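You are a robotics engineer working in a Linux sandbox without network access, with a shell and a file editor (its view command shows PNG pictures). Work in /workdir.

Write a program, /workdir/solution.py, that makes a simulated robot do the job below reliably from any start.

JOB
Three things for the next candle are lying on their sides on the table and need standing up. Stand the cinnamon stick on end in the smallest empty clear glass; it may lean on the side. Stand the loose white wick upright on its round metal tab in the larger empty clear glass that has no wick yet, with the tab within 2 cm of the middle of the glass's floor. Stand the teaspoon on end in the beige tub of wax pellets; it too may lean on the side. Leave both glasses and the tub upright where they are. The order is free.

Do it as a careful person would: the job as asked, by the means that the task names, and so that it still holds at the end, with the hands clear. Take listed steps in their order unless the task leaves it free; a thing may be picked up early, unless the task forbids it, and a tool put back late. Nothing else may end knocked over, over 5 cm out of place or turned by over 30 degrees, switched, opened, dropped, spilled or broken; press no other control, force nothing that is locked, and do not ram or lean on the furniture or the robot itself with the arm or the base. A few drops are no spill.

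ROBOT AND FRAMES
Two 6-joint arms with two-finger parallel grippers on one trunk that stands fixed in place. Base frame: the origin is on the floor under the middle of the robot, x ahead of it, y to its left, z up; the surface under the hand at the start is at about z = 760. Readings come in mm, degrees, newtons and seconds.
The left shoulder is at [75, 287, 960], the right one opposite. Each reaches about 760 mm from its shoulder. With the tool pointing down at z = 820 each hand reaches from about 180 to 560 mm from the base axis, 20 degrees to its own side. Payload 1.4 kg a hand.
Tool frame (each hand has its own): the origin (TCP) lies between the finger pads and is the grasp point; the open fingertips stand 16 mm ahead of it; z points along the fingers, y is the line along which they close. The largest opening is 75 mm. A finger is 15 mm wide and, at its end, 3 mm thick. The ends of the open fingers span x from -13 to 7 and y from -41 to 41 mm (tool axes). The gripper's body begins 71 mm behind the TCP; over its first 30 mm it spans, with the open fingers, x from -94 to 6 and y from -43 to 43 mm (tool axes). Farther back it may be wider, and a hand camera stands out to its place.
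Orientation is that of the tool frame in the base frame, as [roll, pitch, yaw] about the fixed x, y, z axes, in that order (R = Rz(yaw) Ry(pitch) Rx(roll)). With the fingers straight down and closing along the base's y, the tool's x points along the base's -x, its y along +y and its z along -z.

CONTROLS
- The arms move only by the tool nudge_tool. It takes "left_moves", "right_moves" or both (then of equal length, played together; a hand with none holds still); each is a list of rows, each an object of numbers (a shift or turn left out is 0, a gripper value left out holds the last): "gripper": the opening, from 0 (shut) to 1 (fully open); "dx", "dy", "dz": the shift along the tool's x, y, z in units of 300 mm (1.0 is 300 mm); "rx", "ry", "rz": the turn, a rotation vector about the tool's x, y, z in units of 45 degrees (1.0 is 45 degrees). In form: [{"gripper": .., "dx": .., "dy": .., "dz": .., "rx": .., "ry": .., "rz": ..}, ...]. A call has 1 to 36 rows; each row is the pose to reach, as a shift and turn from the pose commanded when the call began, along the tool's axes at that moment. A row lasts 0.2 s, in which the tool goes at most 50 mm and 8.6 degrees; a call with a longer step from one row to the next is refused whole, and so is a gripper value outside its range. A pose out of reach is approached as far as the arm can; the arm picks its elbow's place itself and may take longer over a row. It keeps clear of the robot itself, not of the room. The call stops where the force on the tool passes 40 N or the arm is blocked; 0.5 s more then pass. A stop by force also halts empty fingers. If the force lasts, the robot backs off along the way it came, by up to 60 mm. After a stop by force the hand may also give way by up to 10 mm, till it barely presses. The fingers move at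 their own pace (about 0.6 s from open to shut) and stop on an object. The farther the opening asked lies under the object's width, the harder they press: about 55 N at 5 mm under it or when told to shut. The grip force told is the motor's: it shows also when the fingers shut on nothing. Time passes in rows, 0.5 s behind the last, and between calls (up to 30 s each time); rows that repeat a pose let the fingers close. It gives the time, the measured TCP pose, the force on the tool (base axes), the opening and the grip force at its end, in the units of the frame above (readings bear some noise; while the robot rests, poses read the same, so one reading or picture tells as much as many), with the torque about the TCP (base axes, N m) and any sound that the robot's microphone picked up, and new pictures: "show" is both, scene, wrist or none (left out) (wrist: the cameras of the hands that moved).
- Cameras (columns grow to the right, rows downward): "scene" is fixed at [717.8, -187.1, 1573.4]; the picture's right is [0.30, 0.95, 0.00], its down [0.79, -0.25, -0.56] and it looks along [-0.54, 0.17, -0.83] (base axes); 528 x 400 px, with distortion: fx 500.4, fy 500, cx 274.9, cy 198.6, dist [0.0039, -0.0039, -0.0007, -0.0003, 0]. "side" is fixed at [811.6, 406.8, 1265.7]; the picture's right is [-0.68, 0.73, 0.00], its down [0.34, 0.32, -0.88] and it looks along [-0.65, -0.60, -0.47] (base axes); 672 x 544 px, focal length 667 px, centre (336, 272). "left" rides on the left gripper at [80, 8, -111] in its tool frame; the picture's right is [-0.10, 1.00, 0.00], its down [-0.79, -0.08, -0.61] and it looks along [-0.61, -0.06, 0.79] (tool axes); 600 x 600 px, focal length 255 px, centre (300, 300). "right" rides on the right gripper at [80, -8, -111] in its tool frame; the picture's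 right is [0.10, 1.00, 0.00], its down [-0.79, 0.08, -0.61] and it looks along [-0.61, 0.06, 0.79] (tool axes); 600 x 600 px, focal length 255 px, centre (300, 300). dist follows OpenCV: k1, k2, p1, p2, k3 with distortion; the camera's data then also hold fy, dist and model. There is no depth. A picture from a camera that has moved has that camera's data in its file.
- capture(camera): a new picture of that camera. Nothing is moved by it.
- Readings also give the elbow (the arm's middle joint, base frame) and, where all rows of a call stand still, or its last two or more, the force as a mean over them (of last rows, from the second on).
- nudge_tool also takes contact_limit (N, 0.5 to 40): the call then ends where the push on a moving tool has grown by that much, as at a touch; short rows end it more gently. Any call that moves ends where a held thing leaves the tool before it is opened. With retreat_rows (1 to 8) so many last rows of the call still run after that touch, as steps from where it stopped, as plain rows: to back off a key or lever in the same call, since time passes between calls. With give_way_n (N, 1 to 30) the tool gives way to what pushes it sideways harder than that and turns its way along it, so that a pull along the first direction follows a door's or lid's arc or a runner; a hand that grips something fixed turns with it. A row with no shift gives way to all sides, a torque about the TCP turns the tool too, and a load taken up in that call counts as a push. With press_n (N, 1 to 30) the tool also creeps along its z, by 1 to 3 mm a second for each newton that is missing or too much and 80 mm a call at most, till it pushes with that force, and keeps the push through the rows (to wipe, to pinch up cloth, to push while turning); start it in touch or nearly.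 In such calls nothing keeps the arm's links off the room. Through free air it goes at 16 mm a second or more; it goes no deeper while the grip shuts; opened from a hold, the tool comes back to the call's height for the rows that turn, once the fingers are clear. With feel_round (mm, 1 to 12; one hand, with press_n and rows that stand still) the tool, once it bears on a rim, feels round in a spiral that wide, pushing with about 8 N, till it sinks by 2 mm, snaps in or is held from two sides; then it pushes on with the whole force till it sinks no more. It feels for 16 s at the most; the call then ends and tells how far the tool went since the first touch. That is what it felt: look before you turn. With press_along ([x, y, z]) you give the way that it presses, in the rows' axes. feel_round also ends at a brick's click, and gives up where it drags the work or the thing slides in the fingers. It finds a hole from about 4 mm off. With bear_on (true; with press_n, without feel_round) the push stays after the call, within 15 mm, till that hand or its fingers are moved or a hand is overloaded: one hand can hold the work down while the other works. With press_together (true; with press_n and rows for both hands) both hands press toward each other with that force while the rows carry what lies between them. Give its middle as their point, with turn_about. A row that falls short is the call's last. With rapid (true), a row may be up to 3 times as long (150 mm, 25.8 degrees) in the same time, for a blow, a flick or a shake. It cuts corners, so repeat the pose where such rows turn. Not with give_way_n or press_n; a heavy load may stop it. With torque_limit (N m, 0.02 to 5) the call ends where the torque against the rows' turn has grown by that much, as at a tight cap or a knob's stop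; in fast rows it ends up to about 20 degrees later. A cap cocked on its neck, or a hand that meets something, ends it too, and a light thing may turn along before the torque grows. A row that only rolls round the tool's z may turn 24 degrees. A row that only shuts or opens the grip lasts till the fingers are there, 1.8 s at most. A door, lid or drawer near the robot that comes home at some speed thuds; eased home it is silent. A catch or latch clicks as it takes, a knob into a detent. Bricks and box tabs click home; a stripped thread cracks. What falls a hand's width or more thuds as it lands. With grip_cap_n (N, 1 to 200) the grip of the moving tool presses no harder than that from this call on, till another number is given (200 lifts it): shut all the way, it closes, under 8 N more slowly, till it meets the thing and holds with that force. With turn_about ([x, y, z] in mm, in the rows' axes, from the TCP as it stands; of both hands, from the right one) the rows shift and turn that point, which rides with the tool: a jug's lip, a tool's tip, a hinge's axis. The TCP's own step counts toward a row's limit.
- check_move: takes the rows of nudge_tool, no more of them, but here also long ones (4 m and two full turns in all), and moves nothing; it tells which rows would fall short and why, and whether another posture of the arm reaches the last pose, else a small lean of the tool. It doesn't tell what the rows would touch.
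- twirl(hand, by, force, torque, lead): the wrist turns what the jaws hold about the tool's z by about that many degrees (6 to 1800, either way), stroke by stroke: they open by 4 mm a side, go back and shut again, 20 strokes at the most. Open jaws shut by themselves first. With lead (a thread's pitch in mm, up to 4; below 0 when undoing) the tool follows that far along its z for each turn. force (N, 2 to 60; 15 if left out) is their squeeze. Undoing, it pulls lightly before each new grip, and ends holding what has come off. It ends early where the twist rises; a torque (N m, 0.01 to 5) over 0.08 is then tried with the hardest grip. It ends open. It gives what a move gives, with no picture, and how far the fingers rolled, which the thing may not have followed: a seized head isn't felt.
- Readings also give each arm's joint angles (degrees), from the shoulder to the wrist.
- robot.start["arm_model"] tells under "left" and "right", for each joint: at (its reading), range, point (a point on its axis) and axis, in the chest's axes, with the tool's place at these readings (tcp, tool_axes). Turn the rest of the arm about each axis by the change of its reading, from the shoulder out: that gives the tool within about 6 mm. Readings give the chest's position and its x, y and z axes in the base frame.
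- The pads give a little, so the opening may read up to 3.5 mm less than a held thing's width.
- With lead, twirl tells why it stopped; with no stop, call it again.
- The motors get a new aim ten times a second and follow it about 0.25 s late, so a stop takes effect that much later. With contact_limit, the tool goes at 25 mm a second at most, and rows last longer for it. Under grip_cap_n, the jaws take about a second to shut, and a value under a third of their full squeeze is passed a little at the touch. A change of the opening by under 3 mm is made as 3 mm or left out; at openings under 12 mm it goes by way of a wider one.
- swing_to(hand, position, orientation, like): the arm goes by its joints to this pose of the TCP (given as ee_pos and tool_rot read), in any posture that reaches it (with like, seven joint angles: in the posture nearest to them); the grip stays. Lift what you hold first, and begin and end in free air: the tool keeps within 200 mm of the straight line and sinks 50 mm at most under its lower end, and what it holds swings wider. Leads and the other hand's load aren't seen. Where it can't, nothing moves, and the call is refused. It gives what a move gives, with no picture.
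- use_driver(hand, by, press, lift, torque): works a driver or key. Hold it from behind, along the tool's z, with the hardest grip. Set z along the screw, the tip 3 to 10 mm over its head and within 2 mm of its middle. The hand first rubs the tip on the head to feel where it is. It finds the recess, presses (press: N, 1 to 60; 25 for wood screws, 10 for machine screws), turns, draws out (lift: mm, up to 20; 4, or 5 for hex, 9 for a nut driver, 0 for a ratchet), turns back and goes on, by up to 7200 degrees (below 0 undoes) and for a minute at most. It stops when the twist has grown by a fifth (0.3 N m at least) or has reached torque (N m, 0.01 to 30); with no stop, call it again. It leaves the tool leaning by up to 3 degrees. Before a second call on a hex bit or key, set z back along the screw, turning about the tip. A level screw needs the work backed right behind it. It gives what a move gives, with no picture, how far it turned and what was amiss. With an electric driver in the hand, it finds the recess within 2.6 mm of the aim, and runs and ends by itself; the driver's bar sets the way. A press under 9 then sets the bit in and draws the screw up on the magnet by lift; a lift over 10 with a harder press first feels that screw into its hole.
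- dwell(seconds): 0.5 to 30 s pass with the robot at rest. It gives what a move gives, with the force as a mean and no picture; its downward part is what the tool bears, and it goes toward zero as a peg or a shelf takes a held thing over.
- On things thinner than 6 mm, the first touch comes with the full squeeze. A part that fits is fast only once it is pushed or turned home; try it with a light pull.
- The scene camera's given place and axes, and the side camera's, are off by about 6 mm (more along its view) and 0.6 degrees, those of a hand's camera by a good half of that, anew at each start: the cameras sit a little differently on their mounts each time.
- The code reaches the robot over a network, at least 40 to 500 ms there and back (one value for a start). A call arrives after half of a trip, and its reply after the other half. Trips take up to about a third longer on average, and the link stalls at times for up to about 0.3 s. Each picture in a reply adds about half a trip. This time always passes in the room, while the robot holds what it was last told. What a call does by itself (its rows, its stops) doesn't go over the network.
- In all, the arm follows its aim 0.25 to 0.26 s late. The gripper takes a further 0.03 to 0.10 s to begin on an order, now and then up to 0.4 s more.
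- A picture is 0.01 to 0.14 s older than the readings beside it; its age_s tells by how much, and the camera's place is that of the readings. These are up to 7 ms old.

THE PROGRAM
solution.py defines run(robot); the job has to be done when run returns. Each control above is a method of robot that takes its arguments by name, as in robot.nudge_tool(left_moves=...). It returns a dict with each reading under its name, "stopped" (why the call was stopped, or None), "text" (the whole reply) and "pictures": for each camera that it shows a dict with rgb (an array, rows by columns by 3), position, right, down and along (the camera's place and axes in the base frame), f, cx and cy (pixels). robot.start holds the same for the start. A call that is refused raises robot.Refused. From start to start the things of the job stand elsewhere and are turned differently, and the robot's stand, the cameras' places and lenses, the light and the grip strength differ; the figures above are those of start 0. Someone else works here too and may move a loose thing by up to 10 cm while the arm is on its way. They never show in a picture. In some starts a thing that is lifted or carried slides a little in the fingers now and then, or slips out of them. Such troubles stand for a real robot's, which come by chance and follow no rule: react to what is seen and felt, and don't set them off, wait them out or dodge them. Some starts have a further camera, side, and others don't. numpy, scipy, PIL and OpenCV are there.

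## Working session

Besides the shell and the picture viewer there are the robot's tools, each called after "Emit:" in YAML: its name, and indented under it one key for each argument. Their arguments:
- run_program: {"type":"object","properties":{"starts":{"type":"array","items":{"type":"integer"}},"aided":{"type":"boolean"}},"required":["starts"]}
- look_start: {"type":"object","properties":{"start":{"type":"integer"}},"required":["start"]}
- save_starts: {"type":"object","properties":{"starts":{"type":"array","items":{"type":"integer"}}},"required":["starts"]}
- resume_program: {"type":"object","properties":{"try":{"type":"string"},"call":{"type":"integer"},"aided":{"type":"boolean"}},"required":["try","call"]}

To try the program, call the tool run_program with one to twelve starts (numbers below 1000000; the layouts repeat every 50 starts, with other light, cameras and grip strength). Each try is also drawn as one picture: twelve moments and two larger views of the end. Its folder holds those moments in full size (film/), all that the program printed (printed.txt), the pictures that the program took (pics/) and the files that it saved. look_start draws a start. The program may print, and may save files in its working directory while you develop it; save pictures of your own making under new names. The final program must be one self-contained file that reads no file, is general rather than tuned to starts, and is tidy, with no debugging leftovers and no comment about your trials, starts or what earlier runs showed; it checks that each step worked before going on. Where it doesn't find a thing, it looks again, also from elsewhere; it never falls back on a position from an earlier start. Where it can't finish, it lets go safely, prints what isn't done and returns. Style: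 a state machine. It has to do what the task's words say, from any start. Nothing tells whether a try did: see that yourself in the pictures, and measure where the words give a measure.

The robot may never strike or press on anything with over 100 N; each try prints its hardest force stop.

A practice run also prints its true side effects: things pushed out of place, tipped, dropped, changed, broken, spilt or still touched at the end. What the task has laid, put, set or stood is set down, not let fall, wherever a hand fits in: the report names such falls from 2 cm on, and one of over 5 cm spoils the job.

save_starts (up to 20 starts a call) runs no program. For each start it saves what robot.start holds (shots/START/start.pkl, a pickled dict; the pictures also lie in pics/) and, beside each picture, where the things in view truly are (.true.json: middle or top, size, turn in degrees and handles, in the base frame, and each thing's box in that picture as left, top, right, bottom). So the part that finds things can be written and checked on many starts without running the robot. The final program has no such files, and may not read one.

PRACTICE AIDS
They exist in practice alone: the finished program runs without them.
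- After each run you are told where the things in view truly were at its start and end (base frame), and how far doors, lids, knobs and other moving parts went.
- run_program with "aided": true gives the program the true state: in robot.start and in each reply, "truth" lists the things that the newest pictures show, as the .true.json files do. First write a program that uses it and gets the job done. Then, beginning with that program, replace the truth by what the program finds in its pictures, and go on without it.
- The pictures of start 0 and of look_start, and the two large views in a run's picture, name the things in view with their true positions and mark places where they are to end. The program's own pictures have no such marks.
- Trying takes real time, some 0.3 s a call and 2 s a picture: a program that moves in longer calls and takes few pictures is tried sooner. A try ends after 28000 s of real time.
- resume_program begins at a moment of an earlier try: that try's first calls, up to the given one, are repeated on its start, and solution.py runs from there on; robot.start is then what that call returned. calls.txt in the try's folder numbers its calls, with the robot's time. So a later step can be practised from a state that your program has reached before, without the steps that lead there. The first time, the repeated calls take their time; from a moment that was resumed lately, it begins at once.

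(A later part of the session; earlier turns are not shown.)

```bash
cd /workdir; cat src/80_job.py
```

```text
# ---------------------------------------------------------------- the job

# Where the left hand looks from: position, bearing, lean and roll. The right hand mirrors them.
SURVEY = (((270, 270, 995), 0, -2, 0), ((330, 90, 985), -20, 8, 10), ((290, 60, 982), -100, 14, -10),
          ((470, 40, 990), -50, 28, 0), ((540, 200, 995), -100, 9, 15), ((430, 220, 985), 70, 11, -10),
          ((380, 170, 985), 10, 38, 0), ((440, 150, 980), -10, 11, -18))
CLEAR_Z = 965.0
MOST_SURVEYS, MOST_TRIES, MOST_AIMS, MOST_MISHAPS = 14, 16, 5, 14


class Job:
    """The state machine. Each state does one step, checks it and returns the next state."""

    def __init__(self, robot):
        self.rig = Rig(robot)
        spoon = make_spoon()
        self.rods = [make_stick(), make_wick(lookalike=spoon), spoon]
        self.vessels = [rod.vessel for rod in self.rods]
        self.room = Room(self.rig, self.rods + self.vessels)
        self.planner = Planner(self.room)
        self.plan = self.before = None
        self.first_views = {}
        self.surveys = self.vain_surveys = self.mishaps = 0

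    def run(self):
        state = self.survey
        while state is not None and (self.mishaps < MOST_MISHAPS + 3 or self.holding()):
            try:
                state = state()
            except (Mishap, self.rig.robot.Refused) as mishap:
                print(f"Trouble: {mishap}")
                self.mishaps += 1
                self.planner.variety = min(self.mishaps - 1, 2)
                if isinstance(mishap, Slip) and self.holding():
                    self.lose_hold()
                state = self.let_go if self.holding() and self.plan.doubted else self.recover
        for rod in self.rods:
            print(f"{'Done' if rod.stands else 'NOT DONE'}: standing the {rod.name} in the {rod.vessel.name}.")

    # Steps that several states share.

    def holding(self):
        return self.plan is not None and self.plan.hold is not None

    def travel(self, arm, joints):
        bulk = {"opening": arm.width}
        if self.holding() and arm is self.plan.arm:
            bulk.update(load=self.plan.rod.balls(self.plan.hold), skip=self.plan.rod)
        if np.abs(joints - arm.joints).max() > 3:
            route = self.room.route(arm, arm.joints, joints, **bulk)
            if route is None:
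                raise Mishap(f"the {arm.name} arm has no clear way")
            for posture in route:
                self.rig.swing(arm, posture)

    def lose_hold(self):
        """Notes that the rod is out of the hand; till it is seen again, the hands keep clear of where it may stand."""
        rod = self.plan.rod
        self.plan.hold, rod.pose, rod.seen = None, rod.upright(0.0), False

    def load_height(self):
        """How high the lowest part of the held rod is over the table."""
        return transform(self.plan.arm.true_pose() @ self.plan.hold, self.plan.rod.spine)[:, 2].min() - TABLE_Z

    def scan(self, swerve):
        """Pictures of the whole table from both hands, under the places that they were taken from."""
        views = {}
        for arm in self.rig.arms:
            self.rig.grip(arm, 0, force=10)
            self.travel(arm, PARKED)
        for arm in self.rig.arms:
            for (x, y, z), bearing, lean, roll in SURVEY:
                place = (x, arm.side * y, z), arm.side * (bearing + swerve), lean, arm.side * roll
                joints, margin = arm.inverse(tool_pose(*place))
                if margin > JOINT_MARGIN and self.room.clearance(arm, joints, arm.width) > 25:
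                    self.travel(arm, joints)
                    views[place] = self.rig.look(arm)
            self.travel(arm, PARKED)
        return views

    def seek(self, rod, views, compared):
        """Finds a rod on the table or, by pictures that show what has changed, in a vessel; there it takes more to convince."""
        found = [rod.find(views, WORK_AREA)]
        for other in self.rods:
            if compared and other.vessel.seen and (other is rod or not (other.seen and other.is_inside())):
                likeness, pose = rod.find_in(other.vessel, compared)
                found.append((likeness - 0.08, pose))
        rod.accept(*max(found, key=score_of))

    def is_where_planned(self, stage):
        """Looks at the rod from a stage of the way in; if it has been moved, the hand withdraws."""
        plan, rod, arm = self.plan, self.plan.rod, self.plan.arm
        self.rig.line(arm, plan.way_in(rod.pose)[stage])
        if not rod.track([self.rig.look(arm)]):
            raise Mishap(f"the {rod.name} is not where it was")
        moved = differs(plan.take_at, rod.pose, 8, 8)
        if moved:
            self.rig.line(arm, plan.way_in(plan.take_at)[0])
        return not moved

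    def view_into(self, arm, rod, across, others, elevations=FROM_ASIDE):
        """Takes the arm's camera to where it sees into a rod's vessel; gives the picture, or None if it cannot."""
        for goal in self.planner.viewpoints(arm, rod, across, others, elevations)[:6]:
            route = self.room.route(arm, arm.joints, goal, opening=arm.width)
            if route:
                for posture in route:
                    self.rig.swing(arm, posture)
                return self.rig.look(arm)
        return None

    def watch(self):
        """A picture from the hand that watches the vessel, with what has changed since it took its place."""
        return self.rig.look(self.before.arm).compare_with(self.before)

    def aim_holds(self):
        """Sees where the vessel stands and how the rod now sits in the fingers; False if either has changed much."""
        plan, rod = self.plan, self.plan.rod
        aim = plan.way_out(plan.hold, plan.bearing)[2]
        views, tool = [self.watch()], plan.arm.true_pose()
        rod.vessel.track(views)
        likeness, rod.pose = rod.find_in_hand(views, tool, plan.hold)
        if likeness < GLIMPSE:
            raise Mishap(f"the {rod.name} is not seen in the hand")
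        plan.hold = np.linalg.inv(tool) @ rod.pose
        return not differs(aim, plan.way_out(plan.hold, plan.bearing)[2], 12, 7)

    # The states.

    def survey(self):
        """Looks over the whole table, each time from other places, and finds the things."""
        if self.surveys >= MOST_SURVEYS or self.mishaps >= MOST_MISHAPS:
            return self.finish
        pictures = self.scan(swerve=(0, 20, 0, -20)[self.vain_surveys % 4])
        views = list(pictures.values())
        self.surveys += 1
        self.vain_surveys += 1
        self.rig.map = self.rig.map or TableMap(views, self.rig.arms)
        for vessel in self.vessels:
            vessel.accept(*vessel.find(views, WORK_AREA))
        compared = [view.compare_with(self.first_views[place])
                    for place, view in pictures.items() if place in self.first_views]
        for rod in reversed(self.rods):
            if not rod.stands or compared and not rod.leans:
                self.seek(rod, views, compared if rod.tries else [])
        known = [part for thing in self.room.things if thing.seen for part in thing.cylinders()]
        self.room.clutter = Clutter(views, known)
        for place, view in pictures.items():
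            view.cues.clear()
            if not any(rod.tries for rod in self.rods):
                self.first_views[place] = view
        return self.choose if self.surveys > 2 or all(vessel.seen for vessel in self.vessels) else self.survey

    def choose(self):
        """Plans for the next rod that is not in place."""
        waiting = [rod for rod in self.rods if not rod.stands and rod.tries < MOST_TRIES]
        for rod in sorted(waiting, key=lambda each: each.tries // 4):
            if rod.seen and rod.vessel.seen:
                plan = self.planner.direct(rod) or self.planner.indirect(rod)
                if plan:
                    self.plan = plan
                    return self.approach
        return self.survey if waiting else self.finish

    def approach(self):
        """Brings the hand over the rod, looking on the way whether the rod is still where it was."""
        plan, rod, arm = self.plan, self.plan.rod, self.plan.arm
        rod.pose = plan.take_at
        rod.tries += 1
        self.vain_surveys = 0
        self.travel(self.rig.other(arm), PARKED)
        self.rig.grip(arm, plan.opening())
        self.travel(arm, arm.solve(plan.way_in(rod.pose)[0])[0])
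        if not (self.is_where_planned(0) and self.is_where_planned(1)):
            return self.choose
        return self.level if rod.flat and rod.lies() and not rod.is_upside_down() else self.grasp

    def level(self):
        """Presses lightly on a flat handle with the shut fingertips: if it lay askew, it would tip out of the pinch."""
        plan, arm = self.plan, self.plan.arm
        grasp = plan.way_in(plan.rod.pose)[2]
        over = shifted(grasp, 22 * UP)
        self.rig.grip(arm, 0, force=10)
        self.rig.line(arm, over)
        self.rig.settle(arm, over)
        self.rig.touch_down(arm, grasp, overshoot=0, early=15)
        self.rig.line(arm, shifted(over, 5 * UP))
        self.rig.grip(arm, plan.opening())
        return self.grasp if self.is_where_planned(1) else self.choose

    def grasp(self):
        """Pinches the rod, lifts it and makes sure that it came along."""
        plan, rod, arm = self.plan, self.plan.rod, self.plan.arm
        grasp = plan.way_in(rod.pose)[2]
        ready = shifted(grasp, 8 * rod.lies() * UP)
        self.rig.line(arm, ready)
        self.rig.settle(arm, ready)
        if rod.lies() and self.rig.touch_down(arm, grasp, overshoot=4) > 5:
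            raise Mishap("the fingers did not get down to the table")
        self.rig.grip(arm, 0, rows=5)
        plan.hold = plan.hold_after(rod.pose)
        lifted = shifted(grasp, (45 if rod.lies() and plan.lay_at is not None else LIFT) * UP)
        self.rig.line(arm, lifted)
        self.rig.settle(arm, lifted, tolerance=6)
        tool = arm.true_pose()
        rod.pose = tool @ plan.hold
        if arm.width < rod.width / 3 and rod.find_in_hand([self.rig.look(arm)], tool, plan.hold)[0] < rod.convincing:
            raise Mishap(f"the {rod.name} did not come along")
        return self.carry if plan.lay_at is None else self.lay

    def lay(self):
        """Lays the held rod down at its planned place and looks that it is there."""
        plan, rod, arm = self.plan, self.plan.rod, self.plan.arm
        far, near, down = plan.way_in(plan.lay_at)
        self.travel(self.rig.other(arm), PARKED)
        self.travel(arm, arm.solve(near)[0])
        self.rig.line(arm, shifted(down, 10 * UP))
        self.rig.settle(arm, shifted(down, 10 * UP), tolerance=2)
        self.rig.touch_down(arm, down, overshoot=0, early=8)
        plan.hold, rod.pose = None, plan.lay_at
        self.rig.grip(arm, plan.opening(), rows=4)
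        self.rig.line(arm, far)
        return self.choose if rod.track([self.rig.look(arm)]) and not plan.doubted else self.survey

    def carry(self):
        """Turns the rod upright on the way to its vessel, and waits beside that."""
        plan, arm = self.plan, self.plan.arm
        plan.aims += 1
        plan.bearing, merit = self.planner.release(plan, plan.hold, arm.joints)
        if merit <= 0 or plan.aims > MOST_AIMS:
            return self.put_back
        self.travel(self.rig.other(arm), PARKED)
        self.travel(arm, arm.solve(plan.way_out(plan.hold, plan.bearing)[0])[0])
        plan.rod.pose = arm.true_pose() @ plan.hold
        return self.post_watch

    def post_watch(self):
        """Posts the other hand's camera at the side; if that cannot make out the vessel, it also looks from above."""
        plan, vessel = self.plan, self.plan.rod.vessel
        expected, poses = vessel.pose, np.array(plan.way_out(plan.hold, plan.bearing))
        view = partial(self.view_into, self.rig.other(plan.arm), plan.rod, poses[0, :3, 2], plan.arm.solve(poses)[0])
        self.before = view(FROM_ASIDE)
        if self.before and not vessel.track([self.before]):
            from_above = view(FROM_ABOVE)
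            if from_above:
                vessel.track([from_above])
                self.before = view(FROM_ASIDE)
        if differs(expected, vessel.pose, 12, 7):
            return self.carry
        if self.before is None:
            raise Mishap(f"the {vessel.name} cannot be watched")
        return self.align

    def align(self):
        """Brings the rod's foot right over the vessel's middle."""
        plan, arm = self.plan, self.plan.arm
        hover = plan.way_out(plan.hold, plan.bearing)[1]
        self.rig.line(arm, hover)
        self.rig.settle(arm, hover, tolerance=2)
        if not self.aim_holds():
            return self.carry
        self.rig.settle(arm, plan.way_out(plan.hold, plan.bearing)[1])
        return self.lower

    def lower(self):
        """Lowers the rod into the vessel, looks once more, and sets its foot on the floor."""
        plan, rod, arm, vessel = self.plan, self.plan.rod, self.plan.arm, self.plan.rod.vessel
        _, hover, release, _ = plan.way_out(plan.hold, plan.bearing)
        for height in (vessel.depth - 5, vessel.filling + 14):
            self.rig.line(arm, shifted(release, height * UP), stride=6)
            self.rig.settle(arm, shifted(release, height * UP), tolerance=2)
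        if not self.aim_holds():
            self.rig.line(arm, hover)
            return self.carry
        release = plan.way_out(plan.hold, plan.bearing)[2]
        self.rig.settle(arm, shifted(release, height * UP))
        free_lag = arm.lag
        self.rig.line(arm, shifted(release, 6 * UP), stride=4)
        height = self.rig.touch_down(arm, release, overshoot=2)
        self.rig.ease_off(arm, free_lag)
        if height > 12 + vessel.filling / 2:
            raise Mishap(f"the {rod.name} did not get down in the {vessel.name}")
        return self.release

    def release(self):
        """Lets go, waits for the rod to come to rest and draws the hand away."""
        plan, rod, arm = self.plan, self.plan.rod, self.plan.arm
        waiting, tool = plan.way_out(plan.hold, plan.bearing)[0], arm.true_pose()
        rod.pose, plan.hold = tool @ plan.hold, None
        self.rig.grip(arm, plan.opening() + 5, rows=8)
        self.rig.settle(arm, tool, tolerance=5)
        self.rig.line(arm, backed_off(tool), stride=6)
        self.rig.line(arm, waiting)
        return self.inspect

    def inspect(self):
        """Looks whether the rod stands as it should, and from a second side if it has to be upright."""
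        rod, views = self.plan.rod, [self.watch()]
        first_sight = rod.vessel.pose[:3, 3] - self.before.pose[:3, 3]
        for arm in () if rod.leans else (self.plan.arm, self.before.arm):
            view = self.view_into(arm, rod, first_sight, [self.rig.other(arm).joints])
            if view:
                views.append(view)
                break
        rod.accept(*rod.find_in(rod.vessel, views))
        return self.choose if rod.stands else self.survey

    def put_back(self):
        """Finds a place to lay a rod that cannot be stood up as it is held."""
        self.plan.lay_at = self.planner.place_to_put_back(self.plan)
        if self.plan.lay_at is None:
            raise Mishap(f"there is no place to lay the {self.plan.rod.name}")
        return self.lay

    def let_go(self):
        """As the last resort, sets the held rod down on whatever is below it."""
        plan, arm = self.plan, self.plan.arm
        tool = arm.true_pose()
        try:
            self.rig.touch_down(arm, shifted(tool, -self.load_height() * UP), overshoot=0, early=np.inf)
        finally:
            self.lose_hold()
            self.rig.grip(arm, plan.opening(), rows=8)
        self.rig.line(arm, tool)
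        return self.survey

    def recover(self):
        """After a mishap: lifts the working hand clear, lays down what it may still hold, and looks anew."""
        if self.plan is None:
            return self.survey
        plan, tool = self.plan, self.plan.arm.true_pose()
        plan.doubted = True
        rise = LIFT - self.load_height() if self.holding() else min(LIFT, CLEAR_Z - tool[2, 3])
        if rise > 5:
            self.rig.line(plan.arm, shifted(tool, rise * UP))
        if not self.holding():
            return self.survey
        plan.rod.pose = plan.arm.true_pose() @ plan.hold
        return self.put_back

    def finish(self):
        """Takes both hands clear."""
        for arm in self.rig.arms:
            self.travel(arm, PARKED)
        return None


def run(robot):
    Job(robot).run()
```

```bash
cd /workdir; cat dev/doc.txt; cat src/10_geometry.py src/20_arm.py src/50_motion.py
```

```text
"""Stands a cinnamon stick, a tabbed wick and a teaspoon on end in their glasses and tub.

The hands' cameras first survey the table. Marks in its grain calibrate both arms and locate every later
picture; the things are found by fitting small models to the pictures. Each long thing is then pinched near
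its top, turned upright and lowered into its vessel while the other hand's camera watches. Where no grip
allows that in one go, the thing is first laid at a handier place. Job, at the end, is the state machine.
"""
from dataclasses import dataclass
from functools import partial
from itertools import product

import cv2
import numpy as np
from scipy import ndimage, sparse
from scipy.optimize import least_squares
from scipy.spatial import cKDTree
from scipy.spatial.transform import Rotation

# Lengths are in mm and angles in degrees; poses are 4 x 4 matrices in the base frame.
TABLE_Z = 760.0
UP = np.array([0.0, 0.0, 1.0])


class Mishap(Exception):
    """A step did not work."""


class Slip(Mishap):
    """The held thing has left the fingers."""


class Bump(Mishap):
    """The arm has met something."""


# ---------------------------------------------------------------- geometry

def unit(v):
    return v / np.linalg.norm(v, axis=-1, keepdims=True)


def heading(degrees):
    """The level unit vector that points this far round from the base's x."""
    angle = np.radians(degrees)
    return np.stack([np.cos(angle), np.sin(angle), np.zeros_like(angle)], axis=-1)


def angle_between(a, b):
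    return float(np.degrees(np.arccos(np.clip(unit(a) @ unit(b), -1, 1))))


def turn(axis, degrees):
    """The rotation about the x (0), y (1) or z (2) axis."""
    c, s = np.cos(np.radians(degrees)), np.sin(np.radians(degrees))
    i, j = (axis + 1) % 3, (axis + 2) % 3
    rotation = np.zeros(np.shape(degrees) + (3, 3))
    rotation[..., axis, axis] = 1
    rotation[..., i, i], rotation[..., i, j], rotation[..., j, i], rotation[..., j, j] = c, -s, s, c
    return rotation


def from_rotvec(vector):
    return Rotation.from_rotvec(np.reshape(vector, (-1, 3)), degrees=True).as_matrix().reshape(np.shape(vector) + (3,))


def to_rotvec(rotation):
    return Rotation.from_matrix(rotation.reshape(-1, 3, 3)).as_rotvec(degrees=True).reshape(rotation.shape[:-1])


def make_pose(rotation, position):
    pose = np.zeros(np.broadcast_shapes(np.shape(rotation)[:-2], np.shape(position)[:-1]) + (4, 4))
    pose[..., :3, :3], pose[..., :3, 3], pose[..., 3, 3] = rotation, position, 1
    return pose


def transform(pose, points):
    """Points given in a pose's frame, in the outer frame; for many poses, a set of points for each."""
    origin = pose[..., None, :3, 3] if np.ndim(points) > 1 else pose[..., :3, 3]
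    return np.asarray(points, float) @ np.swapaxes(pose[..., :3, :3], -1, -2) + origin


def shifted(pose, shift):
    return make_pose(pose[..., :3, :3], pose[..., :3, 3] + shift)


def displaced(pose, step):
    """The pose after a step: a shift and a rotation vector, both in base axes."""
    return make_pose(from_rotvec(step[..., 3:]) @ pose[..., :3, :3], pose[..., :3, 3] + step[..., :3])


def displaced_within(frame, pose, step):
    """The pose after a step that is given in a frame's axes and turns about its origin."""
    return frame @ displaced(np.eye(4), step) @ np.linalg.inv(frame) @ pose


def turned_round(pose):
    return make_pose(turn(2, 180.0) @ pose[:3, :3], pose[:3, 3])


def step_between(start, end):
    rotation = end[..., :3, :3] @ np.swapaxes(start[..., :3, :3], -1, -2)
    return np.concatenate([end[..., :3, 3] - start[..., :3, 3], to_rotvec(rotation)], axis=-1)


def differs(first, second, distance, angle):
    step = step_between(first, second)
    return np.linalg.norm(step[:3]) > distance or np.linalg.norm(step[3:]) > angle


def cylinder_gaps(points, middle, radius, top, hollow=0.0):
    """The distance from each point to an upright cylinder whose top sinks inward by the slope hollow."""
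    aside = np.linalg.norm(points[..., :2] - middle, axis=-1) - radius
    return np.hypot(np.maximum(aside, 0), np.maximum(points[..., 2] - top - hollow * np.minimum(aside, 0), 0))

# ---------------------------------------------------------------- the arms

# Joint angles count from the posture with the upper arm upright and all the rest pointing ahead.
JOINT_AXES = (2, 1, 1, 1, 2, 0)
LINKS = np.array([[20, 0, 0], [0, 0, 264], [245, 0, 60], [74, 0, 0], [0, 0, 0], [166.3, 0, -44]])
LINK_WEIGHTS = np.array([0.0, 13.0, 10.0, 4.5, 4.0, 7.0])
TOOL_AXES = np.array([[0.0, 0, 1], [0, 1, 0], [-1, 0, 0]])
JOINT_LOW = np.array([-100.0, -88, -62, -88, -88, -118])
JOINT_HIGH = np.array([100.0, 118, 85, 88, 88, 118])
# How far an arm may be off its readings: joint zeros, sag per N m, its mounting, its camera's mounting.
ERROR_SPREAD = np.array([1.0, 1.0, 1.0, 3.0, 2.0, 2.0] + [0.05, 0.1, 0.3, 0.4]
                        + [20.0] * 3 + [1.0, 1.0, 0.1] + [2.5] * 3 + [0.25] * 3)
USUAL_SAG = np.array([0.04, 0.08, 0.35, 0.5])

# Cuts through a finger: the tool's z, the x of its back edge and its thickness; its front edge is at x = 6.
FINGER_CUTS = ((16, -5, 3), (8, -13, 4), (0, -21, 6), (-15, -36, 11), (-30, -52, 18), (-43, -72, 25), (-56, -92, 30),
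               (-70, -94, 32))
PINCH_POINT = np.array([-3.0, 0.0, 13.0])


def finger_corners(opening):
    """Points in the tool frame that outline the finger on the side of +y."""
    return np.array([(x, y, z) for z, back, thickness in FINGER_CUTS for x in np.linspace(back, 6, 2 - back // 25)
                     for y in (opening / 2, opening / 2 + thickness)])


class Arm:
    """One arm's kinematics, with the errors of its readings once they are known."""

    def __init__(self, name, start):
        self.name = name
        self.side = 1 if name == "left" else -1
        self.base = np.array(start["chest position"]) + [60.0, 300.0 * self.side, 0.0]
        self.errors = np.zeros(len(ERROR_SPREAD))
        self.correction = np.zeros(6)
        self.lag = np.zeros(6)
        self.take_readings(start)
        self.mount = np.linalg.inv(self.reading) @ camera_pose(start["pictures"][name])

    def take_readings(self, reply):
        rotation = Rotation.from_euler("xyz", reply[self.name + "_tool_rot"], degrees=True).as_matrix()
        self.reading = make_pose(rotation, reply[self.name + "_ee_pos"])
        self.joints = self.inverse(self.reading)[0]
        self.width = reply[self.name + "_width"]

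    def chain(self, joints):
        """The places of the joints and the tool, the joints' axes and the tool's pose, by the nominal model."""
        joints = np.asarray(joints, float)
        rotation, places, axes = np.eye(3), [self.base + 0 * joints[..., :3]], []
        for k, axis in enumerate(JOINT_AXES):
            rotation = rotation @ turn(axis, joints[..., k])
            axes.append(rotation[..., axis])
            places.append(places[-1] + rotation @ LINKS[k])
        return np.stack(places, axis=-2), np.stack(axes, axis=-2), make_pose(rotation @ TOOL_AXES, places[-1])

    def forward(self, joints):
        return self.chain(joints)[2]

    def inverse(self, pose):
        """The joint angles for a pose, and how many degrees they keep from their limits."""
        x, y, z = np.moveaxis(transform(pose, [LINKS[5, 2], 0, -LINKS[5, 0]]) - self.base, -1, 0)
        yaw = np.degrees(np.arctan2(y, x))
        rest = turn(2, -yaw) @ pose[..., :3, :3] @ TOOL_AXES.T
        pitch = np.degrees(np.arctan2(-rest[..., 2, 0], rest[..., 0, 0]))
        swing = np.degrees(np.arcsin(np.clip(rest[..., 1, 0], -1, 1)))
        rest = turn(2, -swing) @ turn(1, -pitch) @ rest
        roll = np.degrees(np.arctan2(rest[..., 2, 1], rest[..., 1, 1]))
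        out = np.hypot(x, y) - LINKS[0, 0] - LINKS[3, 0] * np.cos(np.radians(pitch))
        up = z + LINKS[3, 0] * np.sin(np.radians(pitch))
        upper, fore, span = LINKS[1, 2], np.linalg.norm(LINKS[2]), np.hypot(out, up)
        lift = np.degrees(np.arccos(np.clip((upper**2 + span**2 - fore**2) / (2 * upper * span), -1, 1)))
        bend = np.degrees(np.arccos(np.clip((span**2 - upper**2 - fore**2) / (2 * upper * fore), -1, 1)))
        shoulder = np.degrees(np.arctan2(out, up)) - lift
        elbow = bend - np.degrees(np.arctan2(LINKS[2, 0], LINKS[2, 2]))
        joints = np.stack([yaw, shoulder, elbow, (pitch - shoulder - elbow + 180) % 360 - 180, swing, roll], axis=-1)
        return joints, np.minimum(joints - JOINT_LOW, JOINT_HIGH - joints).min(axis=-1)

    def modelled(self, joints, errors):
        """Where the tool and its camera are at these joint readings, given these errors."""
        places, axes, _ = self.chain(joints)
        middles = (places[..., :-1, :] + places[..., 1:, :]) / 2
        bent = joints + errors[:6]
        for j, softness in zip(range(1, 5), USUAL_SAG + errors[6:10]):
            lever = LINK_WEIGHTS[j:] @ (middles[..., j:, :] - places[..., j:j + 1, :]) / 1000
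            bent[..., j] += softness * (np.cross(lever, -UP) * axes[..., j, :]).sum(axis=-1)
        tilt = from_rotvec(errors[13:16])
        tool = make_pose(tilt, self.base + errors[10:13] - tilt @ self.base) @ self.forward(bent)
        return tool, tool @ displaced(self.mount, errors[16:22])

    def true_pose(self, joints=None):
        """Where the tool truly is: the calibrated model, corrected by the newest picture."""
        return displaced(self.modelled(self.joints if joints is None else joints, self.errors)[0], self.correction)

    def true_mount(self):
        return displaced(self.mount, self.errors[16:22])

    def solve(self, pose):
        """The joint readings at which the tool is truly at this pose, and their margin from the limits."""
        reading = pose
        for _ in range(3):
            joints = self.inverse(reading)[0]
            reading = displaced(self.forward(joints), step_between(self.true_pose(joints), pose))
        return self.inverse(reading)


# ---------------------------------------------------------------- moving

FULL_OPENING = 75.0
PLAY = 6.0  # So far a command may run ahead before the joints' friction gives way.


class Rig:
    """The robot's controls in terms of true poses."""

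    def __init__(self, robot):
        self.robot = robot
        self.arms = [Arm(name, robot.start) for name in ("left", "right")]
        self.map = None

    def other(self, arm):
        return self.arms[arm is self.arms[0]]

    def send(self, arm, rows, **options):
        reply = self.robot.nudge_tool(**{arm.name + "_moves": rows}, **options)
        for each in self.arms:
            each.take_readings(reply)
        if reply["stopped"]:
            arm.lag = np.zeros(6)
            raise (Slip if "left the tool" in reply["stopped"] else Bump)(f"the {arm.name} arm {reply['stopped']}")

    def follow(self, arm, readings):
        """Moves through poses given as readings."""
        for first in range(0, len(readings), 34):
            steps = np.linalg.inv(arm.reading) @ np.array(readings[first:first + 34])
            values = np.hstack([steps[:, :3, 3] / 300, to_rotvec(steps[:, :3, :3]) / 45])
            rows = [dict(zip(("dx", "dy", "dz", "rx", "ry", "rz"), row)) for row in values.tolist()]
            self.send(arm, rows + rows[-1:])
            arm.lag = arm.lag + step_between(arm.reading, readings[first + len(rows) - 1])

    def swing(self, arm, joints, pace=1.0):
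        """Goes to these joint readings with all joints turning evenly."""
        samples = arm.forward(np.linspace(arm.joints, joints, 9))
        steps = step_between(samples[:-1], samples[1:])
        rows = 8 * max(np.linalg.norm(steps[:, :3], axis=1).max() / 36, np.linalg.norm(steps[:, 3:], axis=1).max() / 6)
        self.follow(arm, arm.forward(np.linspace(arm.joints, joints, int(rows / pace) + 3)[1:]))

    def line(self, arm, pose, stride=10.0):
        """Goes straight to a true pose, by about stride mm a row."""
        step = step_between(arm.reading, arm.forward(arm.solve(pose)[0]))
        count = int(max(np.linalg.norm(step[:3]) / stride, np.linalg.norm(step[3:]) / 4)) + 1
        self.follow(arm, displaced(arm.reading, np.linspace(0 * step, step, count + 1)[1:]))

    def settle(self, arm, pose, tolerance=1.0):
        """Takes out what the soft joints leave between the tool and a true pose."""
        for _ in range(5):
            miss = step_between(arm.true_pose(), pose)
            if np.linalg.norm(miss[:3]) < tolerance and np.linalg.norm(miss[3:]) < 0.5 * tolerance:
                return
            excess = max(1, np.abs(miss[:3]).max() / 30, np.abs(miss[3:]).max() / 5)
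            self.follow(arm, [displaced(arm.reading, 0.7 * miss / excess)])

    def touch_down(self, arm, pose, overshoot, early=4.0):
        """Sinks in small steps till something bears the tool, as expected near a pose; gives the height over it."""
        heights = [arm.true_pose()[2, 3] - pose[2, 3]]
        while heights[-1] > -overshoot:
            step = 0.3 * step_between(arm.true_pose(), pose)
            step[2] = -2.5
            try:
                self.follow(arm, displaced(arm.reading, np.array([step / 2, step])))
            except Bump:
                return arm.true_pose()[2, 3] - pose[2, 3]
            heights.append(arm.true_pose()[2, 3] - pose[2, 3])
            lag = 2.5 * (len(heights) - 1) - (heights[0] - heights[-1])
            stalled = heights[0] - heights[-1] > 1.5 and max(heights[-4:]) - heights[-1] < 0.9
            if lag > 32 or stalled and heights[-1] < early:
                self.follow(arm, [shifted(arm.reading, 0.3 * lag * UP)])
                break
        return heights[-1]

    def ease_off(self, arm, free_lag):
        """Takes back most of the push that has built up since the arm was free, or it would lurch on letting go."""
        excess = arm.lag - free_lag
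        if excess[2] < -PLAY:
            step = -excess * (1 + PLAY / excess[2])
            self.follow(arm, displaced(arm.reading, np.linspace(0 * step, step, 6)[1:]))

    def grip(self, arm, opening, force=25, rows=2):
        self.send(arm, [{"gripper": opening / FULL_OPENING}] * rows, grip_cap_n=force)

    def look(self, arm):
        view = View(self.robot.capture(camera=arm.name)["pictures"][arm.name], arm)
        if self.map is not None:
            self.map.locate(view)
        return view


def tool_pose(position, bearing=0.0, lean=0.0, roll=0.0):
    """A pose with the fingers down, leaning ahead toward the bearing and rolled about their length."""
    return make_pose(turn(2, bearing) @ turn(1, -lean) @ turn(0, roll) @ np.diag([-1.0, 1, -1]), position)
```

```bash
cd /workdir; cat src/60_room.py src/70_plan.py
```

```text
# ---------------------------------------------------------------- keeping clear

STAND_FRONT, STAND_TOP, WALL_Y, TRUNK_X = 175.0, 897.0, -390.0, 90.0
JOINT_MARGIN = 4.0
PARKED = np.array([0.0, 0, 0, 70, 0, 0])


def hand_balls(opening, side):
    """Balls (x, y, z, radius) in the tool frame that outline the fingers, the gripper and its camera."""
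    balls = [(x, sign * y, z, 0) for x, y, z in finger_corners(opening) for sign in (-1, 1)]
    balls += [(x, y, z, 0) for x in (-94, -60, -25, 0) for y in (-47, 0, 47) for z in (-85, -105)]
    balls += [(-44, 0, -130, 32), (-44, 0, -166, 50), (20, 0, -118, 10), (50, 0, -118, 10), (89, 8 * side, -122, 21)]
    return np.array(balls, float)


def arm_balls(arm, joints, opening, load=()):
    """The middles and radii of balls that cover an arm and its load, and which of them may touch the table."""
    balls = np.vstack([hand_balls(opening, arm.side), *load])
    places = arm.chain(joints + arm.errors[:6])[0]
    forearm = np.linspace([0, 1], [1, 0], 6) @ places[..., 2:4, :]
    middles = np.concatenate([transform(arm.true_pose(joints), balls[:, :3]), forearm], axis=-2)
    return middles, np.append(balls[:, 3], [50, 38, 38, 38, 38, 50]), np.append(balls[:, 2] > -45, [False] * 6)


class Room:
    """All that an arm has to keep clear of. A load is a set of balls in the tool frame."""

    def __init__(self, rig, things):
        self.rig, self.things, self.clutter = rig, things, None

    def gaps(self, points, *skip):
        """The distance from each point to the nearest thing on the table, other than those to skip."""
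        solids = [thing for thing in self.things if thing.pose is not None and thing not in skip]
        solids += [self.clutter] if self.clutter else []
        return np.min([solid.gaps(points) for solid in solids] + [np.full(points.shape[:-1], 500.0)], axis=0)

    @staticmethod
    def gaps_to(arm, points, joints):
        """The distance from each point to an arm in a posture."""
        middles, radii, _ = arm_balls(arm, joints, arm.width)
        thick = radii > 0
        to_corners = cKDTree(middles[~thick]).query(points)[0] - 10
        to_balls = np.linalg.norm(points[..., None, :] - middles[thick], axis=-1) - radii[thick]
        return np.minimum(to_corners, to_balls.min(axis=-1))

    def clearance(self, arm, joints, opening, load=(), skip=None, at_table=False, others=None):
        """How far the arm keeps from things, table, stand and the other arm, as that is or in the postures others."""
        middles, radii, may_touch = arm_balls(arm, joints, opening, load)
        x, y, z = np.moveaxis(middles, -1, 0)
        gaps = [self.gaps(middles, skip), np.where(may_touch & at_table, np.inf, z - TABLE_Z), y - WALL_Y,
                np.hypot(np.maximum(x - STAND_FRONT, 0), np.maximum(z - STAND_TOP, 0))]
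        other = self.rig.other(arm)
        for posture in [other.joints] if others is None else others:
            gaps.append(self.gaps_to(other, middles, posture) - 15)
        return np.minimum((np.min(gaps, axis=0) - radii).min(axis=-1), x[..., :-6].min(axis=-1) - TRUNK_X)

    def route(self, arm, start, goal, **bulk):
        """Postures through which the arm gets from the start to the goal with room to spare, or None."""
        def free(a, b, wanted):
            share = np.linspace(0, 1, 3 + int(np.abs(b - a).max() / 3))
            gaps = self.clearance(arm, a + share[:, None] * (b - a), **bulk)
            near_ends = np.minimum(gaps[0] + 2 * wanted * share, gaps[-1] + 2 * wanted * (1 - share)) - 3
            return np.all(gaps > np.minimum(near_ends, wanted))

        if free(start, goal, 22):
            return [goal]
        spread = np.linspace(0.1, 1, 300)[:, None] * [40, 50, 50, 60, 50, 60]
        vias = (start + goal) / 2 + spread * np.random.default_rng(0).normal(size=spread.shape)
        vias = np.vstack([np.clip(vias, JOINT_LOW + 2 * JOINT_MARGIN, JOINT_HIGH - 2 * JOINT_MARGIN), PARKED])
        vias = vias[self.clearance(arm, vias, **bulk) > 35]
        detours = np.linalg.norm(vias - start, axis=1) + np.linalg.norm(vias - goal, axis=1)
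        detours += arm.forward(vias)[:, 2, 3] / 3
        for wanted in (22, 12):
            for via in vias[np.argsort(detours)]:
                if free(start, via, wanted) and free(via, goal, wanted):
                    return [via, goal]
        return None

# ---------------------------------------------------------------- planning

LIFT = 110.0
SPARE_OPENING = 20.0
BACK_OFF = 45.0
LEAST_CLEARANCE = 6.0
BEARINGS = np.arange(0.0, 360, 10)
FROM_ASIDE, FROM_ABOVE = (30.0, 42, 56), (58.0, 68)


@dataclass
class Plan:
    """How a hand is to take a rod, and where it is to lay it if it cannot stand it up from that grip."""

    arm: Arm
    rod: Rod
    grip: np.ndarray
    take_at: np.ndarray = None
    lay_at: np.ndarray = None
    hold: np.ndarray = None
    bearing: float = 0.0
    aims: int = 0
    doubted: bool = False

    def opening(self):
        return self.rod.width + SPARE_OPENING

    def way_in(self, pose):
        """The tool's poses on the way to taking the rod at a pose: far, near and at the grasp."""
        tool = pose @ self.grip
        if np.any(np.abs(pose[..., 2, 0]) > 0.3):
            grasp = shifted(tool, 6 * tool[..., :3, 2])
            return shifted(backed_off(grasp), 60 * UP), backed_off(grasp), grasp
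        tips = transform(tool, [(x, y * self.opening(), 16) for x in (-5, 4) for y in (-0.5, 0.5)])
        grasp = shifted(tool, (TABLE_Z + 1 - tips[..., 2:].min(axis=-2)) * UP)
        return shifted(grasp, LIFT * UP), shifted(grasp, 45 * UP), grasp

    def hold_after(self, pose):
        """The rod's pose in the tool frame once it has been taken at a pose."""
        return np.linalg.inv(self.way_in(pose)[2]) @ pose

    def way_out(self, hold, bearing):
        """The tool's poses for standing the rod up: beside the vessel, over it, at the release and backed off."""
        release = self.rod.upright(bearing) @ np.linalg.inv(hold)
        hover = shifted(release, (self.rod.vessel.depth + 28) * UP)
        return backed_off(hover), hover, release, backed_off(release)


def grip_on(rod, along, lean, roll=0.0, backward=0):
    """The tool's pose in a rod's frame: it pinches from above at x = along, the fingers leaning toward the foot."""
    rotation = turn(0, roll + 180.0 * rod.is_upside_down()) @ turn(2, 180.0 * backward)
    rotation = rotation @ np.diag([1.0, -1, -1]) @ turn(1, lean)
    return make_pose(rotation, np.multiply.outer(along, [1, 0, 0]) - rotation @ PINCH_POINT)


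def backed_off(tool):
    return shifted(tool, -BACK_OFF * tool[..., :3, 2])


class Planner:
    """Chooses arms, grips and viewpoints. Merits are positive where a choice is possible at all."""

    def __init__(self, room):
        self.room, self.arms = room, room.rig.arms
        self.dice, self.variety = np.random.default_rng(0), 0.0

    def whim(self, count=None):
        """Chance that is mixed into the choices after a mishap, so that what failed is not simply repeated."""
        return self.variety * self.dice.normal(size=count)

    def merit(self, arm, poses, opening, **options):
        """How comfortably the arm reaches all of a series of tool poses, for each such series."""
        joints, margin = arm.solve(np.stack(poses, axis=-3))
        merit = np.minimum(margin.min(axis=-1) - JOINT_MARGIN, 12.0)
        reached = merit > 0
        if reached.any():
            parts = np.array_split(joints[reached], 1 + reached.sum() // 100)
            gaps = np.vstack([self.room.clearance(arm, part, opening, others=[PARKED], **options) for part in parts])
            gap = gaps.min(axis=-1) - LEAST_CLEARANCE
            merit[reached] = np.minimum(merit[reached], 0.8 * gap) + 0.1 * np.clip(gap, 0, 25)
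        return merit

    def grasp_merit(self, plan, poses):
        return self.merit(plan.arm, plan.way_in(poses), plan.opening(), skip=plan.rod, at_table=True)

    def release(self, plan, hold, near):
        """The best bearing at which the rod, held so, can be stood up and watched, and its merit; near is a posture."""
        poses, other = plan.way_out(hold, BEARINGS), self.room.rig.other(plan.arm)
        merit = self.merit(plan.arm, poses, plan.opening() + 5, skip=plan.rod)
        effort = np.abs(plan.arm.inverse(poses[0])[0] - near).sum(axis=1) / 40
        side_on = np.abs(poses[0][:, :2, 1] @ unit(plan.rod.vessel.pose[:2, 3] - other.base[:2]))
        worth = merit - effort + 6 * side_on + self.whim(len(merit))
        for k in [k for k in np.argsort(-worth) if merit[k] > 0][:4]:
            postures = plan.arm.solve(np.array(poses)[:, k])[0]
            if self.viewpoints(other, plan.rod, poses[0][k, :3, 2], postures):
                return BEARINGS[k], merit[k]
        return 0.0, -np.inf

    def standing_grips(self, rod):
        """Plans that take the rod near its top, each with a liking for its lean."""
        for arm, lean in product(self.arms, (10, 15, 20, 25, 30)):
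            yield Plan(arm, rod, grip_on(rod, rod.pinch, lean)), -abs(lean - 20) / 4

    def direct(self, rod):
        """The best plan that stands the rod up in one go, or None."""
        options, poses = [], np.array(rod.equivalents())
        for plan, liking in self.standing_grips(rod):
            merits = self.grasp_merit(plan, poses)
            if merits.max() > 0:
                plan.take_at = poses[merits.argmax()]
                lifted = plan.arm.solve(shifted(plan.way_in(plan.take_at)[2], LIFT * UP))[0]
                plan.bearing, merit = self.release(plan, plan.hold_after(plan.take_at), lifted)
                if merit > 0:
                    options.append((min(merit, merits.max()) + 0.2 * merits.max() + liking + self.whim(), plan, lifted))
        for _, plan, lifted in sorted(options, key=score_of, reverse=True)[:4]:
            hold = plan.hold_after(plan.take_at)
            waiting = plan.arm.solve(plan.way_out(hold, plan.bearing)[0])[0]
            bulk = {"opening": rod.width, "load": rod.balls(hold), "skip": rod}
            if self.room.route(plan.arm, lifted, waiting, others=[PARKED], **bulk):
                return plan
        return None

    def free_places(self, rod):
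        """Lying poses for the rod on bare table, clear of the other things, and how far off each is; nearest first."""
        x, y, yaw = np.meshgrid(np.arange(230.0, 520, 25), np.arange(-280.0, 340, 25), np.arange(0.0, 360, 15))
        places = rod.resting(x.ravel(), y.ravel(), yaw.ravel())
        around = list(product(np.linspace(-0.5, 0.5, 5) * (rod.length + 50), (-35, 35), [0]))
        places = places[self.room.clutter.is_bare(transform(places, around)).all(axis=1)]
        places = places[(self.room.gaps(transform(places, rod.spine), rod) - rod.radii).min(axis=1) > 25]
        steps = step_between(rod.pose, places)
        effort = np.linalg.norm(steps[:, :3], axis=1) / 25 + np.linalg.norm(steps[:, 3:], axis=1) / 30
        nearest = np.argsort(effort)[:1500]
        return places[nearest], effort[nearest]

    def handy_places(self, rod):
        """Free places from which the rod can be stood up in one go, and what each is worth."""
        places, effort = self.free_places(rod)
        worth = np.full(len(places), -np.inf)
        for plan, liking in self.standing_grips(rod):
            release_merit = self.release(plan, plan.hold_after(rod.resting(0.0, 0.0, 0.0)), PARKED)[1]
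            if release_merit > 0 and liking > -2:
                merit = self.grasp_merit(plan, places)
                total = np.minimum(merit, release_merit + 5) + liking - effort
                worth = np.maximum(worth, np.where(merit > 5, total, -np.inf))
        best = np.argsort(-worth)[:min(400, np.isfinite(worth).sum())]
        return places[best], worth[best]

    def indirect(self, rod):
        """A plan that only lays the rod where it can be stood up in one go, or None."""
        places, worth = self.handy_places(rod)
        rolls = (0.0,) if rod.flat else (-18.0, 0, 18)
        along, lean, roll, backward = (values.ravel() for values in np.meshgrid(
            (-0.35, -0.25, -0.15, -0.05, 0.05), np.arange(-30.0, 30, 6), rolls, (0, 1)))
        grips = grip_on(rod, along * rod.length, lean, roll, backward)
        liking = -15 * np.abs(along + 0.15) - np.abs(lean) / 10 - np.abs(roll) / 3
        best, poses = (-np.inf, None), np.array([rod.pose] if rod.lies() else rod.equivalents())
        for arm in self.arms:
            table = self.grasp_merit(Plan(arm, rod, grips), poses[:, None])
            merits = table.max(axis=0)
            possible = np.flatnonzero(merits > 0)
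            for k in possible[np.argsort(-(merits + liking)[possible])][::1 + len(possible) // 12]:
                plan = Plan(arm, rod, grips[k], take_at=poses[table[:, k].argmax()])
                merit = np.minimum(merits[k], self.grasp_merit(plan, places))
                total = np.where(merit > 0, merit + worth + liking[k], -np.inf)
                if total.max(initial=-np.inf) > best[0]:
                    plan.lay_at = places[total.argmax()]
                    best = total.max(), plan
        return best[1]

    def place_to_put_back(self, plan):
        """A free place at which the hand can lay the rod as it now holds it, or None."""
        plan.grip = np.linalg.inv(plan.hold)
        places, effort = self.free_places(plan.rod)
        merit = self.grasp_merit(plan, places)
        return places[np.argmax(np.where(merit > 0, merit - effort, -np.inf))] if np.any(merit > 0) else None

    def viewpoints(self, arm, rod, across, others, elevations=FROM_ASIDE):
        """Postures, best first, from which the camera sees into a rod's vessel, ideally square to a direction."""
        target = np.append(rod.vessel.pose[:2, 3], rod.vessel.top + 10)
        azimuth, elevation, distance, offset = (values.ravel() for values in np.meshgrid(
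            np.arange(0.0, 360, 12), elevations, (210.0, 260, 330, 420), (-35.0, -22, 22, 35)))
        sight = (turn(2, azimuth) @ turn(1, elevation))[:, :, 0]
        eyes = target - distance[:, None] * sight
        poses = tool_pose(eyes, azimuth + offset, 72 - elevation)
        joints, margin = arm.solve(shifted(poses, -poses[:, :3, :3] @ arm.mount[:3, 3]))
        worth = -distance / 70 - elevation / 30 - np.abs(joints - arm.joints).max(axis=1) / 150
        worth += 4 * np.abs(np.cross(unit(across * [1, 1, 0]), heading(azimuth))[:, 2])
        reached = margin > JOINT_MARGIN
        if not reached.any():
            return []
        other, rays = self.room.rig.other(arm), np.linspace(target - 70 * sight, eyes, 12, axis=1)[reached]
        ray_gaps = [self.room.gaps(rays, rod, rod.vessel)] + [self.room.gaps_to(other, rays, each) for each in others]
        openness = np.min(ray_gaps, axis=(0, 2))
        gaps = self.room.clearance(arm, joints[reached], arm.width, others=others)
        worth = worth[reached] + np.minimum(openness, 30) / 8 + np.minimum(gaps, 40) / 8 + self.whim(len(gaps)) / 2
        return [joints[reached][k] for k in np.argsort(-worth) if gaps[k] > 18]
```

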